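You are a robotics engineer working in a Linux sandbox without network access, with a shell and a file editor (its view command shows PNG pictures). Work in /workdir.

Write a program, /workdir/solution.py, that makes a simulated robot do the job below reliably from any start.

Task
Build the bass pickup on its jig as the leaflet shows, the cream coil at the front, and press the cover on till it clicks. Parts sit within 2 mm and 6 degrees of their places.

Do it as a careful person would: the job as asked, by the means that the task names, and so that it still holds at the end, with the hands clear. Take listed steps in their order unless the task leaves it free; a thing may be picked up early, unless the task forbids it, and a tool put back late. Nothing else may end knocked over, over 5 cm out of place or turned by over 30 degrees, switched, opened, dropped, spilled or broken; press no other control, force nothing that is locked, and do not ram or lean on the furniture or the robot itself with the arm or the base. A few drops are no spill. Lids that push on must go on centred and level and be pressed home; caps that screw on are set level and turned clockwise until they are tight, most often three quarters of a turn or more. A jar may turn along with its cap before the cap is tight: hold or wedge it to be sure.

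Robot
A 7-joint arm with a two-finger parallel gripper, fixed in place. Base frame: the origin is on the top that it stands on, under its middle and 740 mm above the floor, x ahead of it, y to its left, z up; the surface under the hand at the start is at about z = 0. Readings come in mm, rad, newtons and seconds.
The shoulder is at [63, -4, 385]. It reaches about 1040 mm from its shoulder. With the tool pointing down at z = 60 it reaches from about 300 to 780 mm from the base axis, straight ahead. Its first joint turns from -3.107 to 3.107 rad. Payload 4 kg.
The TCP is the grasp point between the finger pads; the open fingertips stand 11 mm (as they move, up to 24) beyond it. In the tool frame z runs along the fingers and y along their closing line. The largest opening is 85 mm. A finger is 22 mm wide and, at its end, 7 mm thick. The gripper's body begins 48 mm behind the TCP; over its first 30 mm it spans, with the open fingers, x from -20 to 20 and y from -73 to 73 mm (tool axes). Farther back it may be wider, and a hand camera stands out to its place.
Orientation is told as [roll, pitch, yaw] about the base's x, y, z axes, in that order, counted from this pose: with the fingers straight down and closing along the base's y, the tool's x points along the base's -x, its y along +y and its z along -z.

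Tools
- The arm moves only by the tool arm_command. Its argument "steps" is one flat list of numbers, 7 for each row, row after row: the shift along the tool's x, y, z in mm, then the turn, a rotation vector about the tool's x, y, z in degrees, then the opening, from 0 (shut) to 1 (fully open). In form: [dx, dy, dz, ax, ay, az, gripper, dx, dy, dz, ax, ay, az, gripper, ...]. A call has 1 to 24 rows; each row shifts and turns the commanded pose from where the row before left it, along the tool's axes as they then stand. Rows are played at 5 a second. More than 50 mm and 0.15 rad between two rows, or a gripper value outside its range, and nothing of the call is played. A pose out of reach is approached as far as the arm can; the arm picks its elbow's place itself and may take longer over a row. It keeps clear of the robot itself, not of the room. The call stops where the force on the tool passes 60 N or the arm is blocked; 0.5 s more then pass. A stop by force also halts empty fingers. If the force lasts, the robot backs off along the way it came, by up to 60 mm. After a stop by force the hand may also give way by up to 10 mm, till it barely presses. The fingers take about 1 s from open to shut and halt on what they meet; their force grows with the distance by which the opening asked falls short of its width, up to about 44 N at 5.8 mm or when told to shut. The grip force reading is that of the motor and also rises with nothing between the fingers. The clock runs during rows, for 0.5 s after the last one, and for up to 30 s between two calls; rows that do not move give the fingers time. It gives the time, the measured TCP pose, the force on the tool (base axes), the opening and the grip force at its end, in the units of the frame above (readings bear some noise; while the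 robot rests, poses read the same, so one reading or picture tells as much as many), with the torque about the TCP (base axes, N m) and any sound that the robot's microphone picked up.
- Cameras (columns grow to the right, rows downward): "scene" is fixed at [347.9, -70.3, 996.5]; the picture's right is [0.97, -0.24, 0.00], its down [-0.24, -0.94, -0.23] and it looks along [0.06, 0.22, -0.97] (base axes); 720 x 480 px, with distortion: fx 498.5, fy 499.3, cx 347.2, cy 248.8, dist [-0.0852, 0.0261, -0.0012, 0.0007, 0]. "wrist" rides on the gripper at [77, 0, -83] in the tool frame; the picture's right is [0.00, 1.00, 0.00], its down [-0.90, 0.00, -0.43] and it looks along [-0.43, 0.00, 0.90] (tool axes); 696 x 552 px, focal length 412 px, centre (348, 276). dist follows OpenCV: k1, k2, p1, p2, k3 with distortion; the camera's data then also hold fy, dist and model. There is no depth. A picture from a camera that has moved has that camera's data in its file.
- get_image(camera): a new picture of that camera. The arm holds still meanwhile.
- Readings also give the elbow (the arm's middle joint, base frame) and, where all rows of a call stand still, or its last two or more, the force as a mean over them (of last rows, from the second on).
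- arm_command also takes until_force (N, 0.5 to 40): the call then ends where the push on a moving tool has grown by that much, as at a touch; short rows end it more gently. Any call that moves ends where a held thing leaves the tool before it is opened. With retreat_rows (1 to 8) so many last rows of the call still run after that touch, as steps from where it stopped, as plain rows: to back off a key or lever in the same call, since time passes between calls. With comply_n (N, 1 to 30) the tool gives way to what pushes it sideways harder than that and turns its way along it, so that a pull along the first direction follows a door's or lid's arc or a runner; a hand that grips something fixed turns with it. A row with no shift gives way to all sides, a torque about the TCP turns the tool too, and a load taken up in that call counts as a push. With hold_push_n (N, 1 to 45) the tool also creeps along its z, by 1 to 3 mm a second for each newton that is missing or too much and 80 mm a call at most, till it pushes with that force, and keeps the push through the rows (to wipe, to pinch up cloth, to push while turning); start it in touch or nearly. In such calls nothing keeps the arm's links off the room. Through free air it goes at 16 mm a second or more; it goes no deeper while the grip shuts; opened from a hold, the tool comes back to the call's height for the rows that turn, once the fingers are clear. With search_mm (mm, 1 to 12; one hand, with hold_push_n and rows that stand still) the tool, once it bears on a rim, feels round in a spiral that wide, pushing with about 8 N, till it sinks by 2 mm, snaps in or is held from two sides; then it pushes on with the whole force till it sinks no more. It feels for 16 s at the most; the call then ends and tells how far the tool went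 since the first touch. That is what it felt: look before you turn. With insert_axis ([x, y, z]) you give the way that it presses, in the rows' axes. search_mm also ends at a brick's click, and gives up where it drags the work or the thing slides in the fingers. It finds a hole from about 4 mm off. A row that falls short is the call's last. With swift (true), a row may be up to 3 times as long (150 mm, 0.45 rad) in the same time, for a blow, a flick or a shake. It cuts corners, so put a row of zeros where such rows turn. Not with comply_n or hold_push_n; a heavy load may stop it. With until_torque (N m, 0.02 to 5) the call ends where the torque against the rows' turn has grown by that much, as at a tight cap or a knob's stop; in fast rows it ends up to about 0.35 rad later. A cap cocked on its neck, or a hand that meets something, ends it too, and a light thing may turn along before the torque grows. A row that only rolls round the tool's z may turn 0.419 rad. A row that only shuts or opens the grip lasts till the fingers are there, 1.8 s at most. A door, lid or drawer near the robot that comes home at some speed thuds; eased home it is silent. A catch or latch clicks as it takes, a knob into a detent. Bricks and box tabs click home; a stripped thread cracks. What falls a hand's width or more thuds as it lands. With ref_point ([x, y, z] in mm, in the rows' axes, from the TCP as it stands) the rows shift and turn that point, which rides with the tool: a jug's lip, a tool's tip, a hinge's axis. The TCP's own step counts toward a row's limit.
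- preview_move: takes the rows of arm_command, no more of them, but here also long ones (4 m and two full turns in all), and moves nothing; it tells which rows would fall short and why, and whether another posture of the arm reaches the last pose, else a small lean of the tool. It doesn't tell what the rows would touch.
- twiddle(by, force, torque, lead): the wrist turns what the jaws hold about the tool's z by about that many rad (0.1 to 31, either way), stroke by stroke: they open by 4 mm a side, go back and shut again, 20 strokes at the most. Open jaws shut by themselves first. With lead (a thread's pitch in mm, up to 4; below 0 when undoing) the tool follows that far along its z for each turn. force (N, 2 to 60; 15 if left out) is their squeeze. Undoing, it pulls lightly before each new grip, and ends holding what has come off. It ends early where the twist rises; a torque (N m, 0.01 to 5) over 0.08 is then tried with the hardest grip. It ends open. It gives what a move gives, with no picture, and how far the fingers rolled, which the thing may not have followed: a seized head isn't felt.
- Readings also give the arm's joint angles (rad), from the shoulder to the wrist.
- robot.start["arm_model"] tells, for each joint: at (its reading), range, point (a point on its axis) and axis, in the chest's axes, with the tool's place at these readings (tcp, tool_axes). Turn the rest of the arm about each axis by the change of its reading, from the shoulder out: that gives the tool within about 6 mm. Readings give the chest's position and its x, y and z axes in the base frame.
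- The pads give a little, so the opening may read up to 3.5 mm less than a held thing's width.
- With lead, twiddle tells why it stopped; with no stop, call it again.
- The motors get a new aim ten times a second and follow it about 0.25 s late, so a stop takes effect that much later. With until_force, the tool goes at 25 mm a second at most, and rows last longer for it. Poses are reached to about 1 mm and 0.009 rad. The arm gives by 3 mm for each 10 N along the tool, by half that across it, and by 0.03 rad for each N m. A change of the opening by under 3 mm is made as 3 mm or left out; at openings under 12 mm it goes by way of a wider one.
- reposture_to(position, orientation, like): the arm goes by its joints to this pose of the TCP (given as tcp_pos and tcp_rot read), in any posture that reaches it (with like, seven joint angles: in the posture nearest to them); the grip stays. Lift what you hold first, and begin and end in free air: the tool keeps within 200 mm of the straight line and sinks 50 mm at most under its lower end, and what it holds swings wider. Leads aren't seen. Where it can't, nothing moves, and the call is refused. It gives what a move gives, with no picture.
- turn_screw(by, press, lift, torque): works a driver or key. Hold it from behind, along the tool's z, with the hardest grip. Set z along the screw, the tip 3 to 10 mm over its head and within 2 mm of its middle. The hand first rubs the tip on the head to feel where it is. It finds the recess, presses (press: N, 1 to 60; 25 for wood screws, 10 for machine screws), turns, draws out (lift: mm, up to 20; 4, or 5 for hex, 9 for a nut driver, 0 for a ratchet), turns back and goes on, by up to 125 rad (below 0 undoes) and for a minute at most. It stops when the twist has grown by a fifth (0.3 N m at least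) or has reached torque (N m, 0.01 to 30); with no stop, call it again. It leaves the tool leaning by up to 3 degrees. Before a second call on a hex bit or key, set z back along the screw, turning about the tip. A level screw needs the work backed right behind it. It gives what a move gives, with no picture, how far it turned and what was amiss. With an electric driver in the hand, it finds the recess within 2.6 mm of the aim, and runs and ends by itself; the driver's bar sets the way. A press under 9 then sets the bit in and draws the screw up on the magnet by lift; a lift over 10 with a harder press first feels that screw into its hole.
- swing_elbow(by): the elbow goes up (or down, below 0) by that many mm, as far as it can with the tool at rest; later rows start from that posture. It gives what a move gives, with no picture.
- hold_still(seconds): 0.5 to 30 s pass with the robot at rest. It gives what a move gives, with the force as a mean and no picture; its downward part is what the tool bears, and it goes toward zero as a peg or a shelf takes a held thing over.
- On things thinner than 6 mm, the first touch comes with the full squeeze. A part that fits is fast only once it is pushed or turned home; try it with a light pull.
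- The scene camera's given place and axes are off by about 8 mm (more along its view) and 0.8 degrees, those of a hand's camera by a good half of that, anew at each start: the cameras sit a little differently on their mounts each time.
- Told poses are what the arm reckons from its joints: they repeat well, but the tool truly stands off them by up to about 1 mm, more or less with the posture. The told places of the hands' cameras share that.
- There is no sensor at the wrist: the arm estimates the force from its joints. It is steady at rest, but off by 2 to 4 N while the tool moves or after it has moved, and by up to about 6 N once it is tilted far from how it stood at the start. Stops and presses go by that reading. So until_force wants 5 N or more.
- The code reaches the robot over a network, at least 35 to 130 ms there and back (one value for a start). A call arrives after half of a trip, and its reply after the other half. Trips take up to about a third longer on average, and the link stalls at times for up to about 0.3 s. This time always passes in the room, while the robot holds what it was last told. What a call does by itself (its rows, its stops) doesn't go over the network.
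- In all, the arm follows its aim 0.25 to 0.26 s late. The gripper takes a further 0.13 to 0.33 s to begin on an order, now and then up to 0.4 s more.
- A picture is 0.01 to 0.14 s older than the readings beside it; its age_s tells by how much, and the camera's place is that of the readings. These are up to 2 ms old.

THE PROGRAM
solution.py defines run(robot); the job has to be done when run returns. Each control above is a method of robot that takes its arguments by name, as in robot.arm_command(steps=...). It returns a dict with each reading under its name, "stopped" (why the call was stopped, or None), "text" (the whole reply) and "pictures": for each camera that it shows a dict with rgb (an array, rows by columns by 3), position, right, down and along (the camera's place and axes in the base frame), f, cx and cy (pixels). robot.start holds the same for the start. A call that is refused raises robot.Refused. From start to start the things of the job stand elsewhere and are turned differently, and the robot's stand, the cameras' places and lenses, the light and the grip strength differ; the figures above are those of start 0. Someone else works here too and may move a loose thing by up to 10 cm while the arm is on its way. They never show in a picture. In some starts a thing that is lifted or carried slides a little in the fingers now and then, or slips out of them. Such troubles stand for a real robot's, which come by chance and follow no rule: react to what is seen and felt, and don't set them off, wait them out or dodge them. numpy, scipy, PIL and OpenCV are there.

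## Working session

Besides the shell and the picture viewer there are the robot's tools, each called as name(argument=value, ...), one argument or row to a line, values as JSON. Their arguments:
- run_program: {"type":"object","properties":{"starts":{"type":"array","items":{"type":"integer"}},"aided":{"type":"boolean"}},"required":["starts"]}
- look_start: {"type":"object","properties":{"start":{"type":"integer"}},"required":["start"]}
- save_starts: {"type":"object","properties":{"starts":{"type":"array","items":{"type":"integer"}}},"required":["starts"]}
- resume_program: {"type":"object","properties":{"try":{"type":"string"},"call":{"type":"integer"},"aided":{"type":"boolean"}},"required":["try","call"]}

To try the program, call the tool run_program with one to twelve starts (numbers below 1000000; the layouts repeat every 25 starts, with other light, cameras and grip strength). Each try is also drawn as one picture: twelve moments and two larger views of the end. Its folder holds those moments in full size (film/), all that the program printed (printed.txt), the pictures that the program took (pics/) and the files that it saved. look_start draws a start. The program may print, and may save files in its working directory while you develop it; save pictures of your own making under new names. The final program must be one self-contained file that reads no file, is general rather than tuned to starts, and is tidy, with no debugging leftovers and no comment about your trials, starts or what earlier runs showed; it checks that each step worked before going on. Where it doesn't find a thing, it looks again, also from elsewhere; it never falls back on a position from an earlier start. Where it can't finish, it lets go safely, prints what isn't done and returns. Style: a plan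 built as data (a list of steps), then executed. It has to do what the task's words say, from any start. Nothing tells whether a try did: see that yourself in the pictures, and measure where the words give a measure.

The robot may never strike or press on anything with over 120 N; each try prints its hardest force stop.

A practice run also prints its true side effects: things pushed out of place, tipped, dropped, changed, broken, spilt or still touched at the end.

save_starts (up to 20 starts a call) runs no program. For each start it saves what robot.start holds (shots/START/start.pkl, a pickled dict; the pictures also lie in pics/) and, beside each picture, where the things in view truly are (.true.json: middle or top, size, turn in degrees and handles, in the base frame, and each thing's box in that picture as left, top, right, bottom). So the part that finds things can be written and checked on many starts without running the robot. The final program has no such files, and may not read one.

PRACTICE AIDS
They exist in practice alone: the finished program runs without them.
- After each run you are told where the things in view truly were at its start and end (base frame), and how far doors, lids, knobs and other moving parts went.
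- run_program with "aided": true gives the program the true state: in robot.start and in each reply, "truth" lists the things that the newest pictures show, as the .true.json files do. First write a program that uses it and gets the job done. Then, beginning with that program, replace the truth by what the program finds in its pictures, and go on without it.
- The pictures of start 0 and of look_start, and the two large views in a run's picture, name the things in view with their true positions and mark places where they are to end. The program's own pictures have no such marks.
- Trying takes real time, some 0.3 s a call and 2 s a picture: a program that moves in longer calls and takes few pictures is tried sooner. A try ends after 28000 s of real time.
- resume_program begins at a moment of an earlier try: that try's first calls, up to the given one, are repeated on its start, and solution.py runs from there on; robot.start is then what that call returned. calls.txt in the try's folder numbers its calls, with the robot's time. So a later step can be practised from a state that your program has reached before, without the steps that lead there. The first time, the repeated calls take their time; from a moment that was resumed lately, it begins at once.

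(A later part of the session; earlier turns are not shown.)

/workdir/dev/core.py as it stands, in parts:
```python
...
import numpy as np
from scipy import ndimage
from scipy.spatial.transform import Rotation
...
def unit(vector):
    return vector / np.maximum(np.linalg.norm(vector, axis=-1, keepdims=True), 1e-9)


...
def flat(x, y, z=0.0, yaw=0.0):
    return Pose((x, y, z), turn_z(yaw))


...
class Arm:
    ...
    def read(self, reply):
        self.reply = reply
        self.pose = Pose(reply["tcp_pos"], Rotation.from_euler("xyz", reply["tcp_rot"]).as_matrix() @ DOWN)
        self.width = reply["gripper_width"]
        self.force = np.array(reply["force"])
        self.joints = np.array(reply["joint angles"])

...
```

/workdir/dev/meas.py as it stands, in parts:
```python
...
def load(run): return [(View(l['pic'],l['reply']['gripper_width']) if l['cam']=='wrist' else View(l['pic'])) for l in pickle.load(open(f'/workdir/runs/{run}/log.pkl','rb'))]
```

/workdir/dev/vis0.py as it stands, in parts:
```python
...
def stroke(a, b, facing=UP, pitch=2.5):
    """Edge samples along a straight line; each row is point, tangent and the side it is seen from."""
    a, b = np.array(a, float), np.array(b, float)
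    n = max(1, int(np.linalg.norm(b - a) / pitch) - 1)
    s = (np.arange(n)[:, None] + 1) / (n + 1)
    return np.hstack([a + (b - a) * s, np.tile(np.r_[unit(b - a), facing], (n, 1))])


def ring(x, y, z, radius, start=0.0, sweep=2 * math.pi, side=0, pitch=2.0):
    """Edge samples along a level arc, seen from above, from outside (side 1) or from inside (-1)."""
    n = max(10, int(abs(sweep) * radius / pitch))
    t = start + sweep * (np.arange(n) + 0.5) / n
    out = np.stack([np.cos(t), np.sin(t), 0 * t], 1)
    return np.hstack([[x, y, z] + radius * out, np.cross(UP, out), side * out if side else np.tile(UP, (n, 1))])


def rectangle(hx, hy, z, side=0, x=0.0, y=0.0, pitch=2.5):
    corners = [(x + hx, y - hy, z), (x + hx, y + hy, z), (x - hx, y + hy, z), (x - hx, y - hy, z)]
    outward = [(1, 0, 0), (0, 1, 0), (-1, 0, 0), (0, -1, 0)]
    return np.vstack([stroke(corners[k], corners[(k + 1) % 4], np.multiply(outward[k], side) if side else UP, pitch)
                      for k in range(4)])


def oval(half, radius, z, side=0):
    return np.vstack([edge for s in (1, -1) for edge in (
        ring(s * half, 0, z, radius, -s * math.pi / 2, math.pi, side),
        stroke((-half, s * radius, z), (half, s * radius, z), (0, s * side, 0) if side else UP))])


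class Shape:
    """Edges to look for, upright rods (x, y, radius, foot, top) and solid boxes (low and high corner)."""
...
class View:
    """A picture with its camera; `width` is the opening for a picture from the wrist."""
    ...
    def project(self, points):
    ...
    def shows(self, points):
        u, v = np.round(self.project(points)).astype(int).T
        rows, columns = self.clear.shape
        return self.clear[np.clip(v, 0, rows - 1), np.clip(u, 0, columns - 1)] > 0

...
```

View /workdir/tmp/a.png

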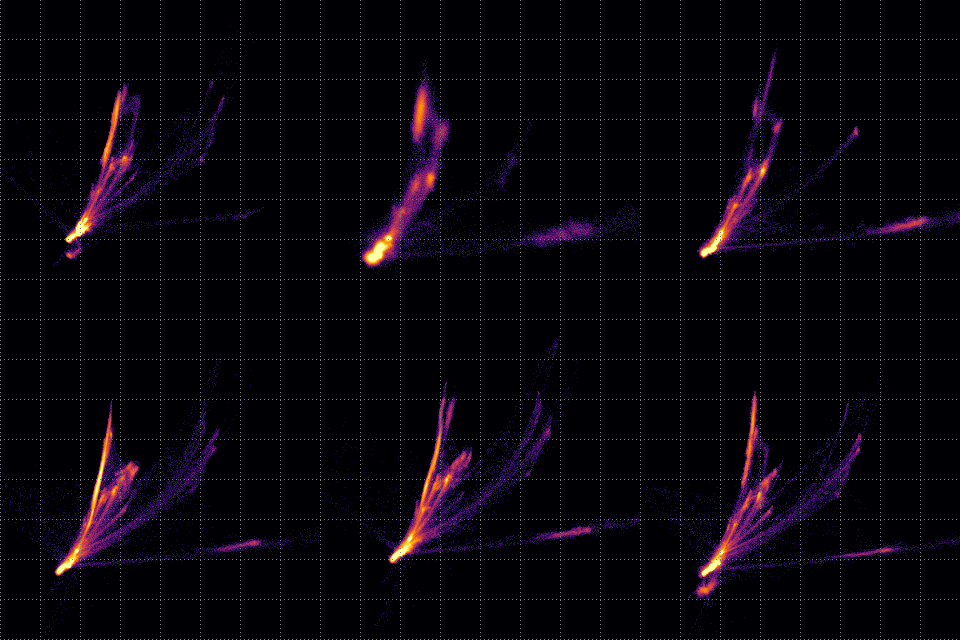

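```bash
cd /workdir; cat > dev/shapes.py <<'E'


# ---------------------------------------------------------------- the parts, in mm, each about the middle of its foot

HOLES = (-28.5, -9.5, 9.5, 28.5)
ROW = 11.65
SIDES = (1, -1)
QUARTERS = [(s, t) for s in SIDES for t in SIDES]
JIG_TOP = 25.6


def block(hx, hy, top, foot=0.0, x=0.0, y=0.0):
    return (x - hx, y - hy, foot), (x + hx, y + hy, top)


def slab(hx, hy, top):
    return Shape([rectangle(hx, hy, top), rectangle(hx, hy, 0.0, 1)], [block(hx, hy, top)])


JIG = Shape([rectangle(79.8, 47.8, 11.4), rectangle(62.7, 18.7, JIG_TOP), rectangle(62.7, 18.7, 11.4, 1)]
            + [ring(56 * s, 0, 35.0, 1.17) for s in SIDES],
            [block(79.8, 47.8, 11.4), block(62.7, 18.7, JIG_TOP)],
            [(56 * s, 0, 2.52, JIG_TOP, 32.5) for s in SIDES])

PLATE = Shape([rectangle(47.5, 27.3, 2.7), rectangle(47.5, 27.3, 0.0, 1), rectangle(44.0, 25.0, 5.9),
               rectangle(41.08, 5.38, 5.9), rectangle(41.08, 5.38, 2.95, -1)]
              + [rectangle(41.08, 3.0, 5.9, y=20.9 * s) for s in SIDES]
              + [ring(56 * s, 0, 2.95, 2.72) for s in SIDES]
              + [stroke((63 * s, -8, 2.95), (63 * s, 8, 2.95), pitch=1.5) for s in SIDES]
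              + [stroke((48 * s, 8.04 * t, 2.95), (63 * s, 8.04 * t, 2.95), pitch=1.5) for s, t in QUARTERS]
              + [ring(x, ROW * s, 5.9, 4.97) for x in HOLES for s in SIDES],
              [block(47.5, 27.3, 2.7), block(63, 8, 2.7), block(43.8, 24.8, 2.9)]
              + [block(43.8, 6.2, 5.7, y=ROW * s) for s in SIDES]
              + [block(1.3, 1.3, 19, x=39.5 * s, y=ROW * t) for s, t in QUARTERS],
              [(39.5 * s, ROW * t, 1.29, 6.0, 16.0) for s, t in QUARTERS])

COIL = Shape([oval(32.55, 11.3, 11.0)] + [ring(x, 0, 11.0, 4.8) for x in HOLES]
             + [ring(39.5 * s, 0, 11.0, 1.53) for s in SIDES],
             [block(35, 11.2, 10.9), block(40, 8.3, 10.9), block(43.2, 3.7, 10.9)])

COVER = Shape([rectangle(46.7, 27.3, 23.0), rectangle(42.5, 21.9, 23.0), rectangle(46.7, 27.3, 0.0, 1)],
              [block(46.6, 2.6, 22.9, y=24.6 * s) for s in SIDES] + [block(2.0, 27.2, 22.9, x=44.6 * s) for s in SIDES])

POLE = Shape([ring(0, 0, 23.0, 4.45, pitch=1.2), ring(0, 0, 0.3, 4.75, side=1, pitch=1.2)],
             [block(3.3, 3.3, 22.9)], [(0, 0, 4.75, 0.0, 22.5)])

BAR = slab(40.5, 4.95, 10.0)
SPACER = slab(40.4, 2.42, 10.0)
E
cat > dev/vis1.py <<'E'


# ---------------------------------------------------------------- finding things

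class Chart:
    """A level grid of cells about a frame, on which pictures are laid out."""

    def __init__(self, frame, half_x, half_y, cell):
        self.frame, self.cell = frame, cell
        self.corner = np.array([-half_x, -half_y], float)
        x, y = np.meshgrid(np.arange(-half_x, half_x, cell), np.arange(-half_y, half_y, cell))
        self.ground = frame(np.dstack([x, y, 0 * x]))
        self.size = x.shape

    def lay(self, view, layer, z):
        """A layer of the view as it would lie at height z, and the cells that the view shows."""
        points = self.ground + (0, 0, z)
        uv = view.project(points).astype(np.float32)
        steep = unit(view.camera.pos - points)[..., 2] > 0.4
        seen = (cv2.remap(view.clear, uv, None, cv2.INTER_NEAREST) > 0) & steep
        return cv2.remap(layer, uv, None, cv2.INTER_LINEAR), seen

    def edge_field(self, views, z):
        """Edges at height z as complex numbers of twice their direction, averaged over the views."""
        total, count = np.zeros(self.size, np.complex64), np.zeros(self.size, np.float32)
        for view in views:
            image, seen = self.lay(view, view.image, z)
            seen = ndimage.binary_erosion(seen)
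            if not seen.any():
                continue
            gx, gy = cv2.Sobel(image, -1, 1, 0), cv2.Sobel(image, -1, 0, 1)
            xx, yy, xy = (gx * gx).sum(2), (gy * gy).sum(2), (gx * gy).sum(2)
            total += seen * (yy - xx - 2j * xy) / (xx + yy + 12 * np.median((xx + yy)[seen]) + 1)
            count += seen
        return total / (count + min(0.5, 0.25 * (len(views) - 1)) + 1e-3)

    def search(self, views, edges, z=0.0, yaws=36, keep=12, apart=8.0):
        """The poses, upright with the foot at z, at which the edges are best seen."""
        levels = np.round(edges[:, 2] / 8)
        padded = [cv2.getOptimalDFTSize(n + int(90 / self.cell)) for n in self.size]
        spectra = {level: fft.fft2(self.edge_field(views, z + edges[levels == level, 2].mean()), padded)
                   for level in set(levels)}
        best, best_yaw = np.full(self.size, -1.0), np.zeros(self.size)
        for yaw in np.arange(yaws) * math.pi / yaws:
            spin = np.exp(1j * yaw)
            place = (edges[:, 0] + 1j * edges[:, 1]) * spin / self.cell
            column, row = np.round(place.real).astype(int), np.round(place.imag).astype(int)
            doubled = ((edges[:, 3] + 1j * edges[:, 4]) * spin) ** 2
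            product = 0
            for level, spectrum in spectra.items():
                pattern = np.zeros(padded, np.complex64)
                np.add.at(pattern, (row[levels == level], column[levels == level]), doubled[levels == level])
                product = product + spectrum * fft.fft2(pattern).conj()
            score = fft.ifft2(product).real[:self.size[0], :self.size[1]] / len(edges)
            best_yaw[score > best] = yaw
            best = np.maximum(best, score)
        peaks = np.argwhere((best == ndimage.maximum_filter(best, int(2 * apart / self.cell) | 1)) & (best > 0.05))
        peaks = sorted(map(tuple, peaks), key=lambda cell: -best[cell])[:keep]
        return [(best[cell], flat(*self.ground[cell][:2], z, self.frame.yaw + best_yaw[cell])) for cell in peaks]


def top_edges(shape, above=0.0):
    return shape.edges[(shape.edges[:, 8] > 0.5) & (shape.edges[:, 2] > above)]
E
sed -i 's/^from scipy import ndimage/from scipy import fft, ndimage/' dev/core.py
cat > tmp/j1.py <<'E'
import pickle,json,time
exec(''.join(open(f'/workdir/dev/{n}.py').read() for n in 'core vis0 shapes vis1'.split()))
for i in range(25):
    s=pickle.load(open(f'/workdir/shots/{i}/start.pkl','rb'))
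    v=View(s['pictures']['scene']); t=time.time()
    ch=Chart(flat(200,0),700,850,2.5)
    r=ch.search([v],top_edges(JIG),yaws=45,keep=3,apart=30)
    print(i,' | '.join('%.2f (%d,%d) %d'%(sc,*p.pos[:2],np.degrees(p.yaw)) for sc,p in r),round(time.time()-t,1))
E
python3 tmp/j1.py
```

```text
0 0.83 (332,242) 0 | 0.39 (-197,465) 0 | 0.37 (242,507) 176 1.9
1 0.69 (600,-272) 136 | 0.37 (557,-27) 119 | 0.33 (582,-77) 119 1.4
2 0.63 (227,-522) 91 | 0.32 (280,-305) 100 | 0.32 (777,-530) 56 1.4
3 0.77 (232,-322) 91 | 0.48 (450,70) 91 | 0.45 (217,-160) 91 1.4
4 0.73 (622,-320) 136 | 0.36 (227,12) 136 | 0.35 (555,265) 119 1.4
5 0.71 (235,-415) 88 | 0.39 (220,-255) 88 | 0.39 (485,-657) 91 1.7
6 0.69 (615,-287) 136 | 0.41 (537,-87) 140 | 0.40 (492,-180) 136 1.5
7 0.81 (335,230) 0 | 0.41 (682,-80) 0 | 0.40 (135,302) 0 1.5
8 0.73 (582,-270) 136 | 0.39 (497,-107) 136 | 0.36 (457,-175) 136 1.5
9 0.80 (312,225) 0 | 0.50 (-67,442) 0 | 0.40 (67,685) 0 1.4
10 0.74 (602,-282) 136 | 0.42 (530,-57) 148 | 0.38 (567,-80) 148 1.5
11 0.67 (592,-285) 136 | 0.40 (555,-115) 136 | 0.38 (520,-82) 136 1.5
12 0.78 (607,-277) 136 | 0.43 (485,-177) 136 | 0.37 (755,-95) 132 1.5
13 0.77 (600,-267) 136 | 0.43 (820,-170) 124 | 0.41 (462,-150) 132 1.6
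14 0.70 (635,-330) 136 | 0.38 (570,112) 132 | 0.36 (645,165) 132 1.6
15 0.76 (610,-280) 136 | 0.49 (487,155) 136 | 0.41 (202,75) 136 1.6
16 0.68 (585,-277) 136 | 0.39 (755,202) 31 | 0.39 (462,-175) 136 1.5
17 0.72 (587,-265) 136 | 0.38 (442,-150) 132 | 0.37 (485,-142) 136 1.5
18 0.72 (600,-277) 136 | 0.45 (475,-172) 136 | 0.38 (737,-62) 140 1.4
19 0.79 (610,-277) 136 | 0.50 (485,-172) 136 | 0.45 (202,77) 136 1.5
20 0.72 (205,-502) 91 | 0.45 (177,-345) 91 | 0.44 (580,-157) 91 1.4
21 0.76 (135,455) 43 | 0.45 (-7,705) 48 | 0.45 (32,327) 43 1.5
22 0.69 (567,-265) 136 | 0.44 (490,-100) 136 | 0.42 (450,-162) 136 1.4
23 0.83 (595,-277) 136 | 0.45 (467,-177) 136 | 0.36 (810,172) 136 1.4
24 0.77 (602,-242) 136 | 0.43 (477,-140) 136 | 0.37 (190,120) 136 1.3
```

```bash
cd /workdir && ls -la . dev runs tmp | head -100 && cat dev/core.py dev/vis0.py dev/shapes.py dev/vis1.py
```

```text
.:
total 44
drwxr-xr-x  8 agent agent 4096 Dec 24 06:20 .
drwxr-xr-x 22 root  root  4096 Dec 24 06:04 ..
drwxr-xr-x  2 agent agent 4096 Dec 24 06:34 dev
drwxr-xr-x  2 agent agent 4096 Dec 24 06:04 pics
drwxr-xr-x  8 agent agent 4096 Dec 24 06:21 runs
drwxr-xr-x 27 agent agent 4096 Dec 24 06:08 shots
-rw-r--r--  1 agent agent 6142 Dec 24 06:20 solution.py
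drwxr-xr-x  3 agent agent 4096 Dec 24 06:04 start0
drwxr-xr-x  2 agent agent 4096 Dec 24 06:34 tmp

dev:
total 64
drwxr-xr-x 2 agent agent 4096 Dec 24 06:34 .
drwxr-xr-x 8 agent agent 4096 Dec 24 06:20 ..
-rw-r--r-- 1 agent agent 2054 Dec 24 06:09 base.py
-rw-r--r-- 1 agent agent 4694 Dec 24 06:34 core.py
-rw-r--r-- 1 agent agent  687 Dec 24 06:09 e1.py
-rw-r--r-- 1 agent agent 1353 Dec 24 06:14 e2.py
-rw-r--r-- 1 agent agent  997 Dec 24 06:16 e3.py
-rw-r--r-- 1 agent agent 1061 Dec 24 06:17 e4.py
-rw-r--r-- 1 agent agent 1453 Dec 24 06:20 e5.py
-rw-r--r-- 1 agent agent 3962 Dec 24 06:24 meas.py
-rw-r--r-- 1 agent agent  692 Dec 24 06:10 mont.py
-rw-r--r-- 1 agent agent 2341 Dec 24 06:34 shapes.py
-rw-r--r-- 1 agent agent 7665 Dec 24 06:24 vis0.py
-rw-r--r-- 1 agent agent 3455 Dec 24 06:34 vis1.py

runs:
total 32
drwxr-xr-x 8 agent agent 4096 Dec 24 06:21 .
drwxr-xr-x 8 agent agent 4096 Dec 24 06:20 ..
drwxr-xr-x 3 agent agent 4096 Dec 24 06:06 002_start1
drwxr-xr-x 4 agent agent 4096 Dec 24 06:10 004_start0
drwxr-xr-x 4 agent agent 4096 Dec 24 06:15 005_start25
drwxr-xr-x 4 agent agent 4096 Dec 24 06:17 006_start0
drwxr-xr-x 4 agent agent 4096 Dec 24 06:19 007_start0
drwxr-xr-x 4 agent agent 4096 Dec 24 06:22 008_start9

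tmp:
total 7432
drwxr-xr-x 2 agent agent    4096 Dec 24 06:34 .
drwxr-xr-x 8 agent agent    4096 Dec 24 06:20 ..
-rw-r--r-- 1 agent agent  191407 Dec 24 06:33 a.png
-rw-r--r-- 1 agent agent 3675075 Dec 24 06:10 b.png
-rw-r--r-- 1 agent agent     617 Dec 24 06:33 c1.py
-rw-r--r-- 1 agent agent     460 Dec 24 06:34 j1.py
-rw-r--r-- 1 agent agent     909 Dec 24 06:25 m1.py
-rw-r--r-- 1 agent agent    2003 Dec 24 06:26 m2.py
-rw-r--r-- 1 agent agent    2052 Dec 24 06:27 m3.py
-rw-r--r-- 1 agent agent    2174 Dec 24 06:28 m4.py
-rw-r--r-- 1 agent agent  416790 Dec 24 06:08 m_scene_0.jpg
-rw-r--r-- 1 agent agent  440114 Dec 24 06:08 m_scene_12.jpg
-rw-r--r-- 1 agent agent  408124 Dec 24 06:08 m_scene_18.jpg
-rw-r--r-- 1 agent agent   96274 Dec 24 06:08 m_scene_24.jpg
-rw-r--r-- 1 agent agent  366092 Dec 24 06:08 m_scene_6.jpg
-rw-r--r-- 1 agent agent  472829 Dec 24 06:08 m_wrist_0.jpg
-rw-r--r-- 1 agent agent  480088 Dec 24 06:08 m_wrist_12.jpg
-rw-r--r-- 1 agent agent  466308 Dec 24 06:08 m_wrist_18.jpg
-rw-r--r-- 1 agent agent  105364 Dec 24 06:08 m_wrist_24.jpg
-rw-r--r-- 1 agent agent  425668 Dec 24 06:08 m_wrist_6.jpg
-rw-r--r-- 1 agent agent     511 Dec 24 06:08 mont.py
-rw-r--r-- 1 agent agent     312 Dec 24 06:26 mount9.pkl
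-rw-r--r-- 1 agent agent     312 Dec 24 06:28 mount9b.pkl
import math

import cv2
import numpy as np
from scipy import fft, ndimage
from scipy.spatial.transform import Rotation

rad = math.radians
UP = np.array([0.0, 0.0, 1.0])
DOWN = np.diag([-1.0, 1.0, -1.0])


def turn(vector):
    return Rotation.from_rotvec(vector).as_matrix()


def turn_z(angle):
    return turn([0.0, 0.0, angle])


def rotvec(matrix):
    return Rotation.from_matrix(matrix).as_rotvec()


def unit(vector):
    return vector / np.maximum(np.linalg.norm(vector, axis=-1, keepdims=True), 1e-9)


def wrap(angle, period=2 * math.pi):
    return (angle + period / 2) % period - period / 2


class Pose:
    """A rigid frame: `a @ b` chains frames, `a(points)` maps points out of the frame."""

    def __init__(self, pos=(0, 0, 0), rot=None):
        self.pos = np.array(pos, float)
        self.rot = np.eye(3) if rot is None else np.array(rot, float)

    def __matmul__(self, other):
        return Pose(self(other.pos), self.rot @ other.rot)

    def __call__(self, points):
        return np.asarray(points, float) @ self.rot.T + self.pos

    def inv(self):
        return Pose(-self.rot.T @ self.pos, self.rot.T)

    def shifted(self, shift):
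        return Pose(self.pos + shift, self.rot)

    def raised(self, height):
        return self.shifted(UP * height)

    def nudged(self, step):
        return Pose(self.pos + step[:3], turn(step[3:]) @ self.rot)

    @property
    def yaw(self):
        return math.atan2(self.rot[1, 0], self.rot[0, 0])

    @property
    def tilt(self):
        return math.acos(min(1.0, abs(self.rot[2, 2])))


def flat(x, y, z=0.0, yaw=0.0):
    return Pose((x, y, z), turn_z(yaw))


CAMERA = Pose((77.0, 0.0, -83.0), np.array([[0, 1, 0], [-0.9024, 0, -0.4309], [-0.4309, 0, 0.9024]]).T)
AXIS = np.array([60.0, 0.0])


def azimuth(pos):
    return math.atan2(pos[1] - AXIS[1], pos[0] - AXIS[0])


def polar(pose):
    """Tool pose as (azimuth, radius, height, lean x, lean y, twist) about the first joint."""
    az = azimuth(pose.pos)
    local = turn_z(-az) @ pose.rot @ DOWN
    axis = np.cross(UP, local[:, 2])
    lean = unit(axis) * math.acos(min(1.0, local[2, 2]))
    twist = Pose(rot=turn(-lean) @ local).yaw % (2 * math.pi) - 2 * math.pi
    return np.array([az, np.linalg.norm(pose.pos[:2] - AXIS), pose.pos[2], lean[0], lean[1], twist])


def from_polar(q):
    az, radius, z, lean_x, lean_y, twist = q
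    return Pose((AXIS[0] + radius * math.cos(az), AXIS[1] + radius * math.sin(az), z),
                turn_z(az) @ turn([lean_x, lean_y, 0]) @ turn_z(twist) @ DOWN)


class Arm:
    def __init__(self, robot):
        self.robot = robot
        self.read(robot.start)
        self.aim = self.pose
        self.opening = 85.0
        self.log = []

    def read(self, reply):
        self.reply = reply
        self.pose = Pose(reply["tcp_pos"], Rotation.from_euler("xyz", reply["tcp_rot"]).as_matrix() @ DOWN)
        self.width = reply["gripper_width"]
        self.force = np.array(reply["force"])
        self.joints = np.array(reply["joint angles"])

    def play(self, poses, **options):
        for first in range(0, len(poses), 24):
            steps = []
            for pose in poses[first:first + 24]:
                step = self.aim.inv() @ pose
                steps += [*step.pos, *np.degrees(rotvec(step.rot)), self.opening / 85.0]
                self.aim = pose
            self.read(self.robot.arm_command(steps=[float(v) for v in steps], **options))
            if self.reply["stopped"] or np.linalg.norm(self.pose.pos - self.aim.pos) > 8:
                self.aim = self.pose
                print('STOP', self.reply['text'].split('\n')[-1])
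                return False
        return True

    def line(self, goal, step=40.0):
        swing = rotvec(goal.rot @ self.aim.rot.T)
        shift = goal.pos - self.aim.pos
        n = max(1, math.ceil(np.linalg.norm(shift) / step), math.ceil(np.linalg.norm(swing) / 0.14))
        return [self.aim.nudged(np.r_[shift, swing] * k / n) for k in range(1, n + 1)]

    def arc(self, goal):
        a, b = polar(self.aim), polar(goal)
        a[5] = self.joints[6] - math.pi + wrap(a[5] - self.joints[6] + math.pi)
        d = b - a
        d[0] = wrap(d[0])
        length = math.hypot(d[0] * max(a[1], b[1]), math.hypot(d[1], d[2]))
        n = max(1, math.ceil(length / 45), math.ceil((abs(d[0]) + abs(d[5]) + math.hypot(d[3], d[4])) / 0.145))
        return [from_polar(a + d * k / n) for k in range(1, n + 1)]

    def snap(self, cam='wrist'):
        o = self.robot.get_image(camera=cam)
        self.log.append(dict(pic=o['pictures'][cam], cam=cam, reply={k: v for k, v in self.reply.items() if k != 'pictures'}, truth=o.get('truth')))
        return o


# ---------------------------------------------------------------- outlines

def stroke(a, b, facing=UP, pitch=2.5):
    """Edge samples along a straight line; each row is point, tangent and the side it is seen from."""
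    a, b = np.array(a, float), np.array(b, float)
    n = max(1, int(np.linalg.norm(b - a) / pitch) - 1)
    s = (np.arange(n)[:, None] + 1) / (n + 1)
    return np.hstack([a + (b - a) * s, np.tile(np.r_[unit(b - a), facing], (n, 1))])


def ring(x, y, z, radius, start=0.0, sweep=2 * math.pi, side=0, pitch=2.0):
    """Edge samples along a level arc, seen from above, from outside (side 1) or from inside (-1)."""
    n = max(10, int(abs(sweep) * radius / pitch))
    t = start + sweep * (np.arange(n) + 0.5) / n
    out = np.stack([np.cos(t), np.sin(t), 0 * t], 1)
    return np.hstack([[x, y, z] + radius * out, np.cross(UP, out), side * out if side else np.tile(UP, (n, 1))])


def rectangle(hx, hy, z, side=0, x=0.0, y=0.0, pitch=2.5):
    corners = [(x + hx, y - hy, z), (x + hx, y + hy, z), (x - hx, y + hy, z), (x - hx, y - hy, z)]
    outward = [(1, 0, 0), (0, 1, 0), (-1, 0, 0), (0, -1, 0)]
    return np.vstack([stroke(corners[k], corners[(k + 1) % 4], np.multiply(outward[k], side) if side else UP, pitch)
                      for k in range(4)])


def oval(half, radius, z, side=0):
    return np.vstack([edge for s in (1, -1) for edge in (
        ring(s * half, 0, z, radius, -s * math.pi / 2, math.pi, side),
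        stroke((-half, s * radius, z), (half, s * radius, z), (0, s * side, 0) if side else UP))])


class Shape:
    """Edges to look for, upright rods (x, y, radius, foot, top) and solid boxes (low and high corner)."""

    def __init__(self, edges, boxes=(), rods=()):
        self.edges = np.vstack(edges)
        self.boxes = np.array(boxes, float).reshape(-1, 2, 3)
        self.rods = rods

    def seen_from(self, eye, every=False):
        """Points and tangents of the edges that face an eye given in the shape's own frame."""
        rows = [self.edges]
        for x, y, radius, foot, top in self.rods:
            toward = eye[:2] - (x, y)
            span = math.acos(min(1.0, radius / np.linalg.norm(toward)))
            for s in (span, -span):
                angle = math.atan2(toward[1], toward[0]) + s
                px, py = x + radius * math.cos(angle), y + radius * math.sin(angle)
                rows.append(stroke((px, py, foot), (px, py, top), np.r_[unit(toward), 0], 1.5))
        rows = np.vstack(rows)
        faces = np.sum(unit(eye - rows[:, :3]) * rows[:, 6:], 1) > 0.15
        return (rows[:, :3], rows[:, 3:6], faces) if every else (rows[faces, :3], rows[faces, 3:6])


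def hidden_by(boxes, points, eye):
    """Which points lie behind one of the boxes, all given in one frame."""
    ray = eye - points
    ray = np.where(np.abs(ray) < 1e-6, 1e-6, ray)
    t = (boxes[:, :, None, :] - points) / ray
    near, far = t.min(1).max(2), t.max(1).min(2)
    return ((near < far) & (far > 0.004) & (near < 1)).any(0)


def tip_reach(width):
    """How far the fingertips stand beyond the TCP at this opening."""
    return 24.0 - 57.2 + math.sqrt(57.2 ** 2 - (width / 2 - 6) ** 2)


def finger_boxes(width):
    half, tip = width / 2, tip_reach(width)
    right = np.array([[(-11, half, tip - 38), (11, half + 6.5, tip)],
                      [(-7.5, half + 5, tip - 45), (7.5, half + 14, tip - 2)],
                      [(-20, half + 1, tip - 56), (20, half + 20, tip - 38)],
                      [(-20, min(half, 12) + 1, -75), (20, half + 60, tip - 48)]])
    left = right * (1, -1, 1)
    left[:, :, 1] = left[:, ::-1, 1]
    return np.vstack([right, left])


def box_corners(box):
    return np.array([(x, y, z) for x in box[:, 0] for y in box[:, 1] for z in box[:, 2]])


def sample(image, uv):
    uv = np.asarray(uv, np.float32)
    flat_uv = uv.reshape(-1, uv.shape[-2] if uv.ndim > 2 else 1, 2)
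    return cv2.remap(image, flat_uv, None, cv2.INTER_LINEAR).reshape(uv.shape[:-1] + image.shape[2:])


class View:
    """A picture with its camera; `width` is the opening for a picture from the wrist."""

    def __init__(self, picture, width=None, mount=Pose()):
        self.told = Pose(picture["position"], Rotation.from_matrix(
            np.array([picture["right"], picture["down"], picture["along"]]).T).as_matrix())
        self.tool = self.told @ CAMERA.inv()
        self.camera = self.told @ mount
        self.focal = np.array([picture["f"], picture.get("fy", picture["f"])])
        self.centre = np.array([picture["cx"], picture["cy"]]) - 0.5
        self.dist = picture.get("dist")
        self.rgb = picture["rgb"]
        self.image = cv2.GaussianBlur(self.rgb.astype(np.float32), (0, 0), 0.8)
        self.noise = max(0.25, float(np.median(np.linalg.norm(self.image[::3, 2:] - self.image[::3, :-2], axis=2))) / 2)
        self.clear = np.zeros(self.rgb.shape[:2], np.uint8)
        self.clear[4:-4, 4:-4] = 1
        if width is not None:
            own = np.zeros_like(self.clear)
            for box in finger_boxes(width):
                corners = self.project(self.tool(box_corners(box)))
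                cv2.fillConvexPoly(own, cv2.convexHull(np.round(corners).astype(np.int32)), 1)
            self.clear[cv2.dilate(own, np.ones((7, 7), np.uint8)) > 0] = 0

    def project(self, points):
        local = (points - self.camera.pos) @ self.camera.rot
        xy = local[..., :2] / np.maximum(local[..., 2:], 5.0)
        if self.dist is not None:
            k1, k2, p1, p2, k3 = self.dist
            x, y = np.clip(xy[..., 0], -1.3, 1.3), np.clip(xy[..., 1], -1.3, 1.3)
            r2 = x * x + y * y
            gain = 1 + r2 * (k1 + r2 * (k2 + r2 * k3))
            xy = np.stack([x * gain + 2 * p1 * x * y + p2 * (r2 + 2 * x * x),
                           y * gain + p1 * (r2 + 2 * y * y) + 2 * p2 * x * y], -1)
        return xy * self.focal + self.centre

    def rays(self, uv):
        xy = (np.asarray(uv, float) - self.centre) / self.focal
        return unit(np.concatenate([xy, np.ones_like(xy[..., :1])], -1) @ self.camera.rot.T)

    def on_plane(self, uv, z):
        ray = self.rays(uv)
        return self.camera.pos + ray * (z - self.camera.pos[2]) / np.minimum(ray[..., 2:], -1e-3)

    def shows(self, points):
        u, v = np.round(self.project(points)).astype(int).T
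        rows, columns = self.clear.shape
        return self.clear[np.clip(v, 0, rows - 1), np.clip(u, 0, columns - 1)] > 0

    def edges_near(self, points, tangents, reach):
        """For each point: the image normal, how far along it the best edge lies, and that edge's clarity (0 to 1)."""
        uv = self.project(points)
        along = unit(self.project(points + 0.2 * tangents) - uv)
        normal = along[:, ::-1] * (1, -1)
        offsets = np.arange(-math.ceil(reach) - 1.5, math.ceil(reach) + 1.6, 0.5)
        profile = sum(sample(self.image, (uv + s * along)[:, None] + offsets[:, None] * normal[:, None])
                      for s in (-1.8, 0.0, 1.8)) / 3
        slope = np.linalg.norm(profile[:, 3:] - profile[:, :-3], axis=2) / 1.5 / self.noise
        offsets = (offsets[3:] + offsets[:-3]) / 2
        before, here, after = slope[:, :-2], slope[:, 1:-1], slope[:, 2:]
        clarity = np.where((here >= before) & (here > after), here ** 2 / (here ** 2 + 9), 0)
        best = np.argmax(clarity * here ** 0.3 * np.exp(-0.5 * (offsets[1:-1] / reach) ** 2), 1)
        k = np.arange(len(uv))
        bend = np.minimum(before[k, best] - 2 * here[k, best] + after[k, best], -1e-6)
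        shift = offsets[1:-1][best] + np.clip(0.25 * (before[k, best] - after[k, best]) / bend, -0.3, 0.3)
        return normal, shift, clarity[k, best]


# ---------------------------------------------------------------- the parts, in mm, each about the middle of its foot

HOLES = (-28.5, -9.5, 9.5, 28.5)
ROW = 11.65
SIDES = (1, -1)
QUARTERS = [(s, t) for s in SIDES for t in SIDES]
JIG_TOP = 25.6


def block(hx, hy, top, foot=0.0, x=0.0, y=0.0):
    return (x - hx, y - hy, foot), (x + hx, y + hy, top)


def slab(hx, hy, top):
    return Shape([rectangle(hx, hy, top), rectangle(hx, hy, 0.0, 1)], [block(hx, hy, top)])


JIG = Shape([rectangle(79.8, 47.8, 11.4), rectangle(62.7, 18.7, JIG_TOP), rectangle(62.7, 18.7, 11.4, 1)]
            + [ring(56 * s, 0, 35.0, 1.17) for s in SIDES],
            [block(79.8, 47.8, 11.4), block(62.7, 18.7, JIG_TOP)],
            [(56 * s, 0, 2.52, JIG_TOP, 32.5) for s in SIDES])

PLATE = Shape([rectangle(47.5, 27.3, 2.7), rectangle(47.5, 27.3, 0.0, 1), rectangle(44.0, 25.0, 5.9),
               rectangle(41.08, 5.38, 5.9), rectangle(41.08, 5.38, 2.95, -1)]
              + [rectangle(41.08, 3.0, 5.9, y=20.9 * s) for s in SIDES]
              + [ring(56 * s, 0, 2.95, 2.72) for s in SIDES]
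              + [stroke((63 * s, -8, 2.95), (63 * s, 8, 2.95), pitch=1.5) for s in SIDES]
              + [stroke((48 * s, 8.04 * t, 2.95), (63 * s, 8.04 * t, 2.95), pitch=1.5) for s, t in QUARTERS]
              + [ring(x, ROW * s, 5.9, 4.97) for x in HOLES for s in SIDES],
              [block(47.5, 27.3, 2.7), block(63, 8, 2.7), block(43.8, 24.8, 2.9)]
              + [block(43.8, 6.2, 5.7, y=ROW * s) for s in SIDES]
              + [block(1.3, 1.3, 19, x=39.5 * s, y=ROW * t) for s, t in QUARTERS],
              [(39.5 * s, ROW * t, 1.29, 6.0, 16.0) for s, t in QUARTERS])

COIL = Shape([oval(32.55, 11.3, 11.0)] + [ring(x, 0, 11.0, 4.8) for x in HOLES]
             + [ring(39.5 * s, 0, 11.0, 1.53) for s in SIDES],
             [block(35, 11.2, 10.9), block(40, 8.3, 10.9), block(43.2, 3.7, 10.9)])

COVER = Shape([rectangle(46.7, 27.3, 23.0), rectangle(42.5, 21.9, 23.0), rectangle(46.7, 27.3, 0.0, 1)],
              [block(46.6, 2.6, 22.9, y=24.6 * s) for s in SIDES] + [block(2.0, 27.2, 22.9, x=44.6 * s) for s in SIDES])

POLE = Shape([ring(0, 0, 23.0, 4.45, pitch=1.2), ring(0, 0, 0.3, 4.75, side=1, pitch=1.2)],
             [block(3.3, 3.3, 22.9)], [(0, 0, 4.75, 0.0, 22.5)])

BAR = slab(40.5, 4.95, 10.0)
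SPACER = slab(40.4, 2.42, 10.0)


# ---------------------------------------------------------------- finding things

class Chart:
    """A level grid of cells about a frame, on which pictures are laid out."""

    def __init__(self, frame, half_x, half_y, cell):
        self.frame, self.cell = frame, cell
        self.corner = np.array([-half_x, -half_y], float)
        x, y = np.meshgrid(np.arange(-half_x, half_x, cell), np.arange(-half_y, half_y, cell))
        self.ground = frame(np.dstack([x, y, 0 * x]))
        self.size = x.shape

    def lay(self, view, layer, z):
        """A layer of the view as it would lie at height z, and the cells that the view shows."""
        points = self.ground + (0, 0, z)
        uv = view.project(points).astype(np.float32)
        steep = unit(view.camera.pos - points)[..., 2] > 0.4
        seen = (cv2.remap(view.clear, uv, None, cv2.INTER_NEAREST) > 0) & steep
        return cv2.remap(layer, uv, None, cv2.INTER_LINEAR), seen

    def edge_field(self, views, z):
        """Edges at height z as complex numbers of twice their direction, averaged over the views."""
        total, count = np.zeros(self.size, np.complex64), np.zeros(self.size, np.float32)
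        for view in views:
            image, seen = self.lay(view, view.image, z)
            seen = ndimage.binary_erosion(seen)
            if not seen.any():
                continue
            gx, gy = cv2.Sobel(image, -1, 1, 0), cv2.Sobel(image, -1, 0, 1)
            xx, yy, xy = (gx * gx).sum(2), (gy * gy).sum(2), (gx * gy).sum(2)
            total += seen * (yy - xx - 2j * xy) / (xx + yy + 12 * np.median((xx + yy)[seen]) + 1)
            count += seen
        return total / (count + min(0.5, 0.25 * (len(views) - 1)) + 1e-3)

    def search(self, views, edges, z=0.0, yaws=36, keep=12, apart=8.0):
        """The poses, upright with the foot at z, at which the edges are best seen."""
        levels = np.round(edges[:, 2] / 8)
        padded = [cv2.getOptimalDFTSize(n + int(90 / self.cell)) for n in self.size]
        spectra = {level: fft.fft2(self.edge_field(views, z + edges[levels == level, 2].mean()), padded)
                   for level in set(levels)}
        best, best_yaw = np.full(self.size, -1.0), np.zeros(self.size)
        for yaw in np.arange(yaws) * math.pi / yaws:
            spin = np.exp(1j * yaw)
            place = (edges[:, 0] + 1j * edges[:, 1]) * spin / self.cell
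            column, row = np.round(place.real).astype(int), np.round(place.imag).astype(int)
            doubled = ((edges[:, 3] + 1j * edges[:, 4]) * spin) ** 2
            product = 0
            for level, spectrum in spectra.items():
                pattern = np.zeros(padded, np.complex64)
                np.add.at(pattern, (row[levels == level], column[levels == level]), doubled[levels == level])
                product = product + spectrum * fft.fft2(pattern).conj()
            score = fft.ifft2(product).real[:self.size[0], :self.size[1]] / len(edges)
            best_yaw[score > best] = yaw
            best = np.maximum(best, score)
        peaks = np.argwhere((best == ndimage.maximum_filter(best, int(2 * apart / self.cell) | 1)) & (best > 0.05))
        peaks = sorted(map(tuple, peaks), key=lambda cell: -best[cell])[:keep]
        return [(best[cell], flat(*self.ground[cell][:2], z, self.frame.yaw + best_yaw[cell])) for cell in peaks]


def top_edges(shape, above=0.0):
    return shape.edges[(shape.edges[:, 8] > 0.5) & (shape.edges[:, 2] > above)]
```

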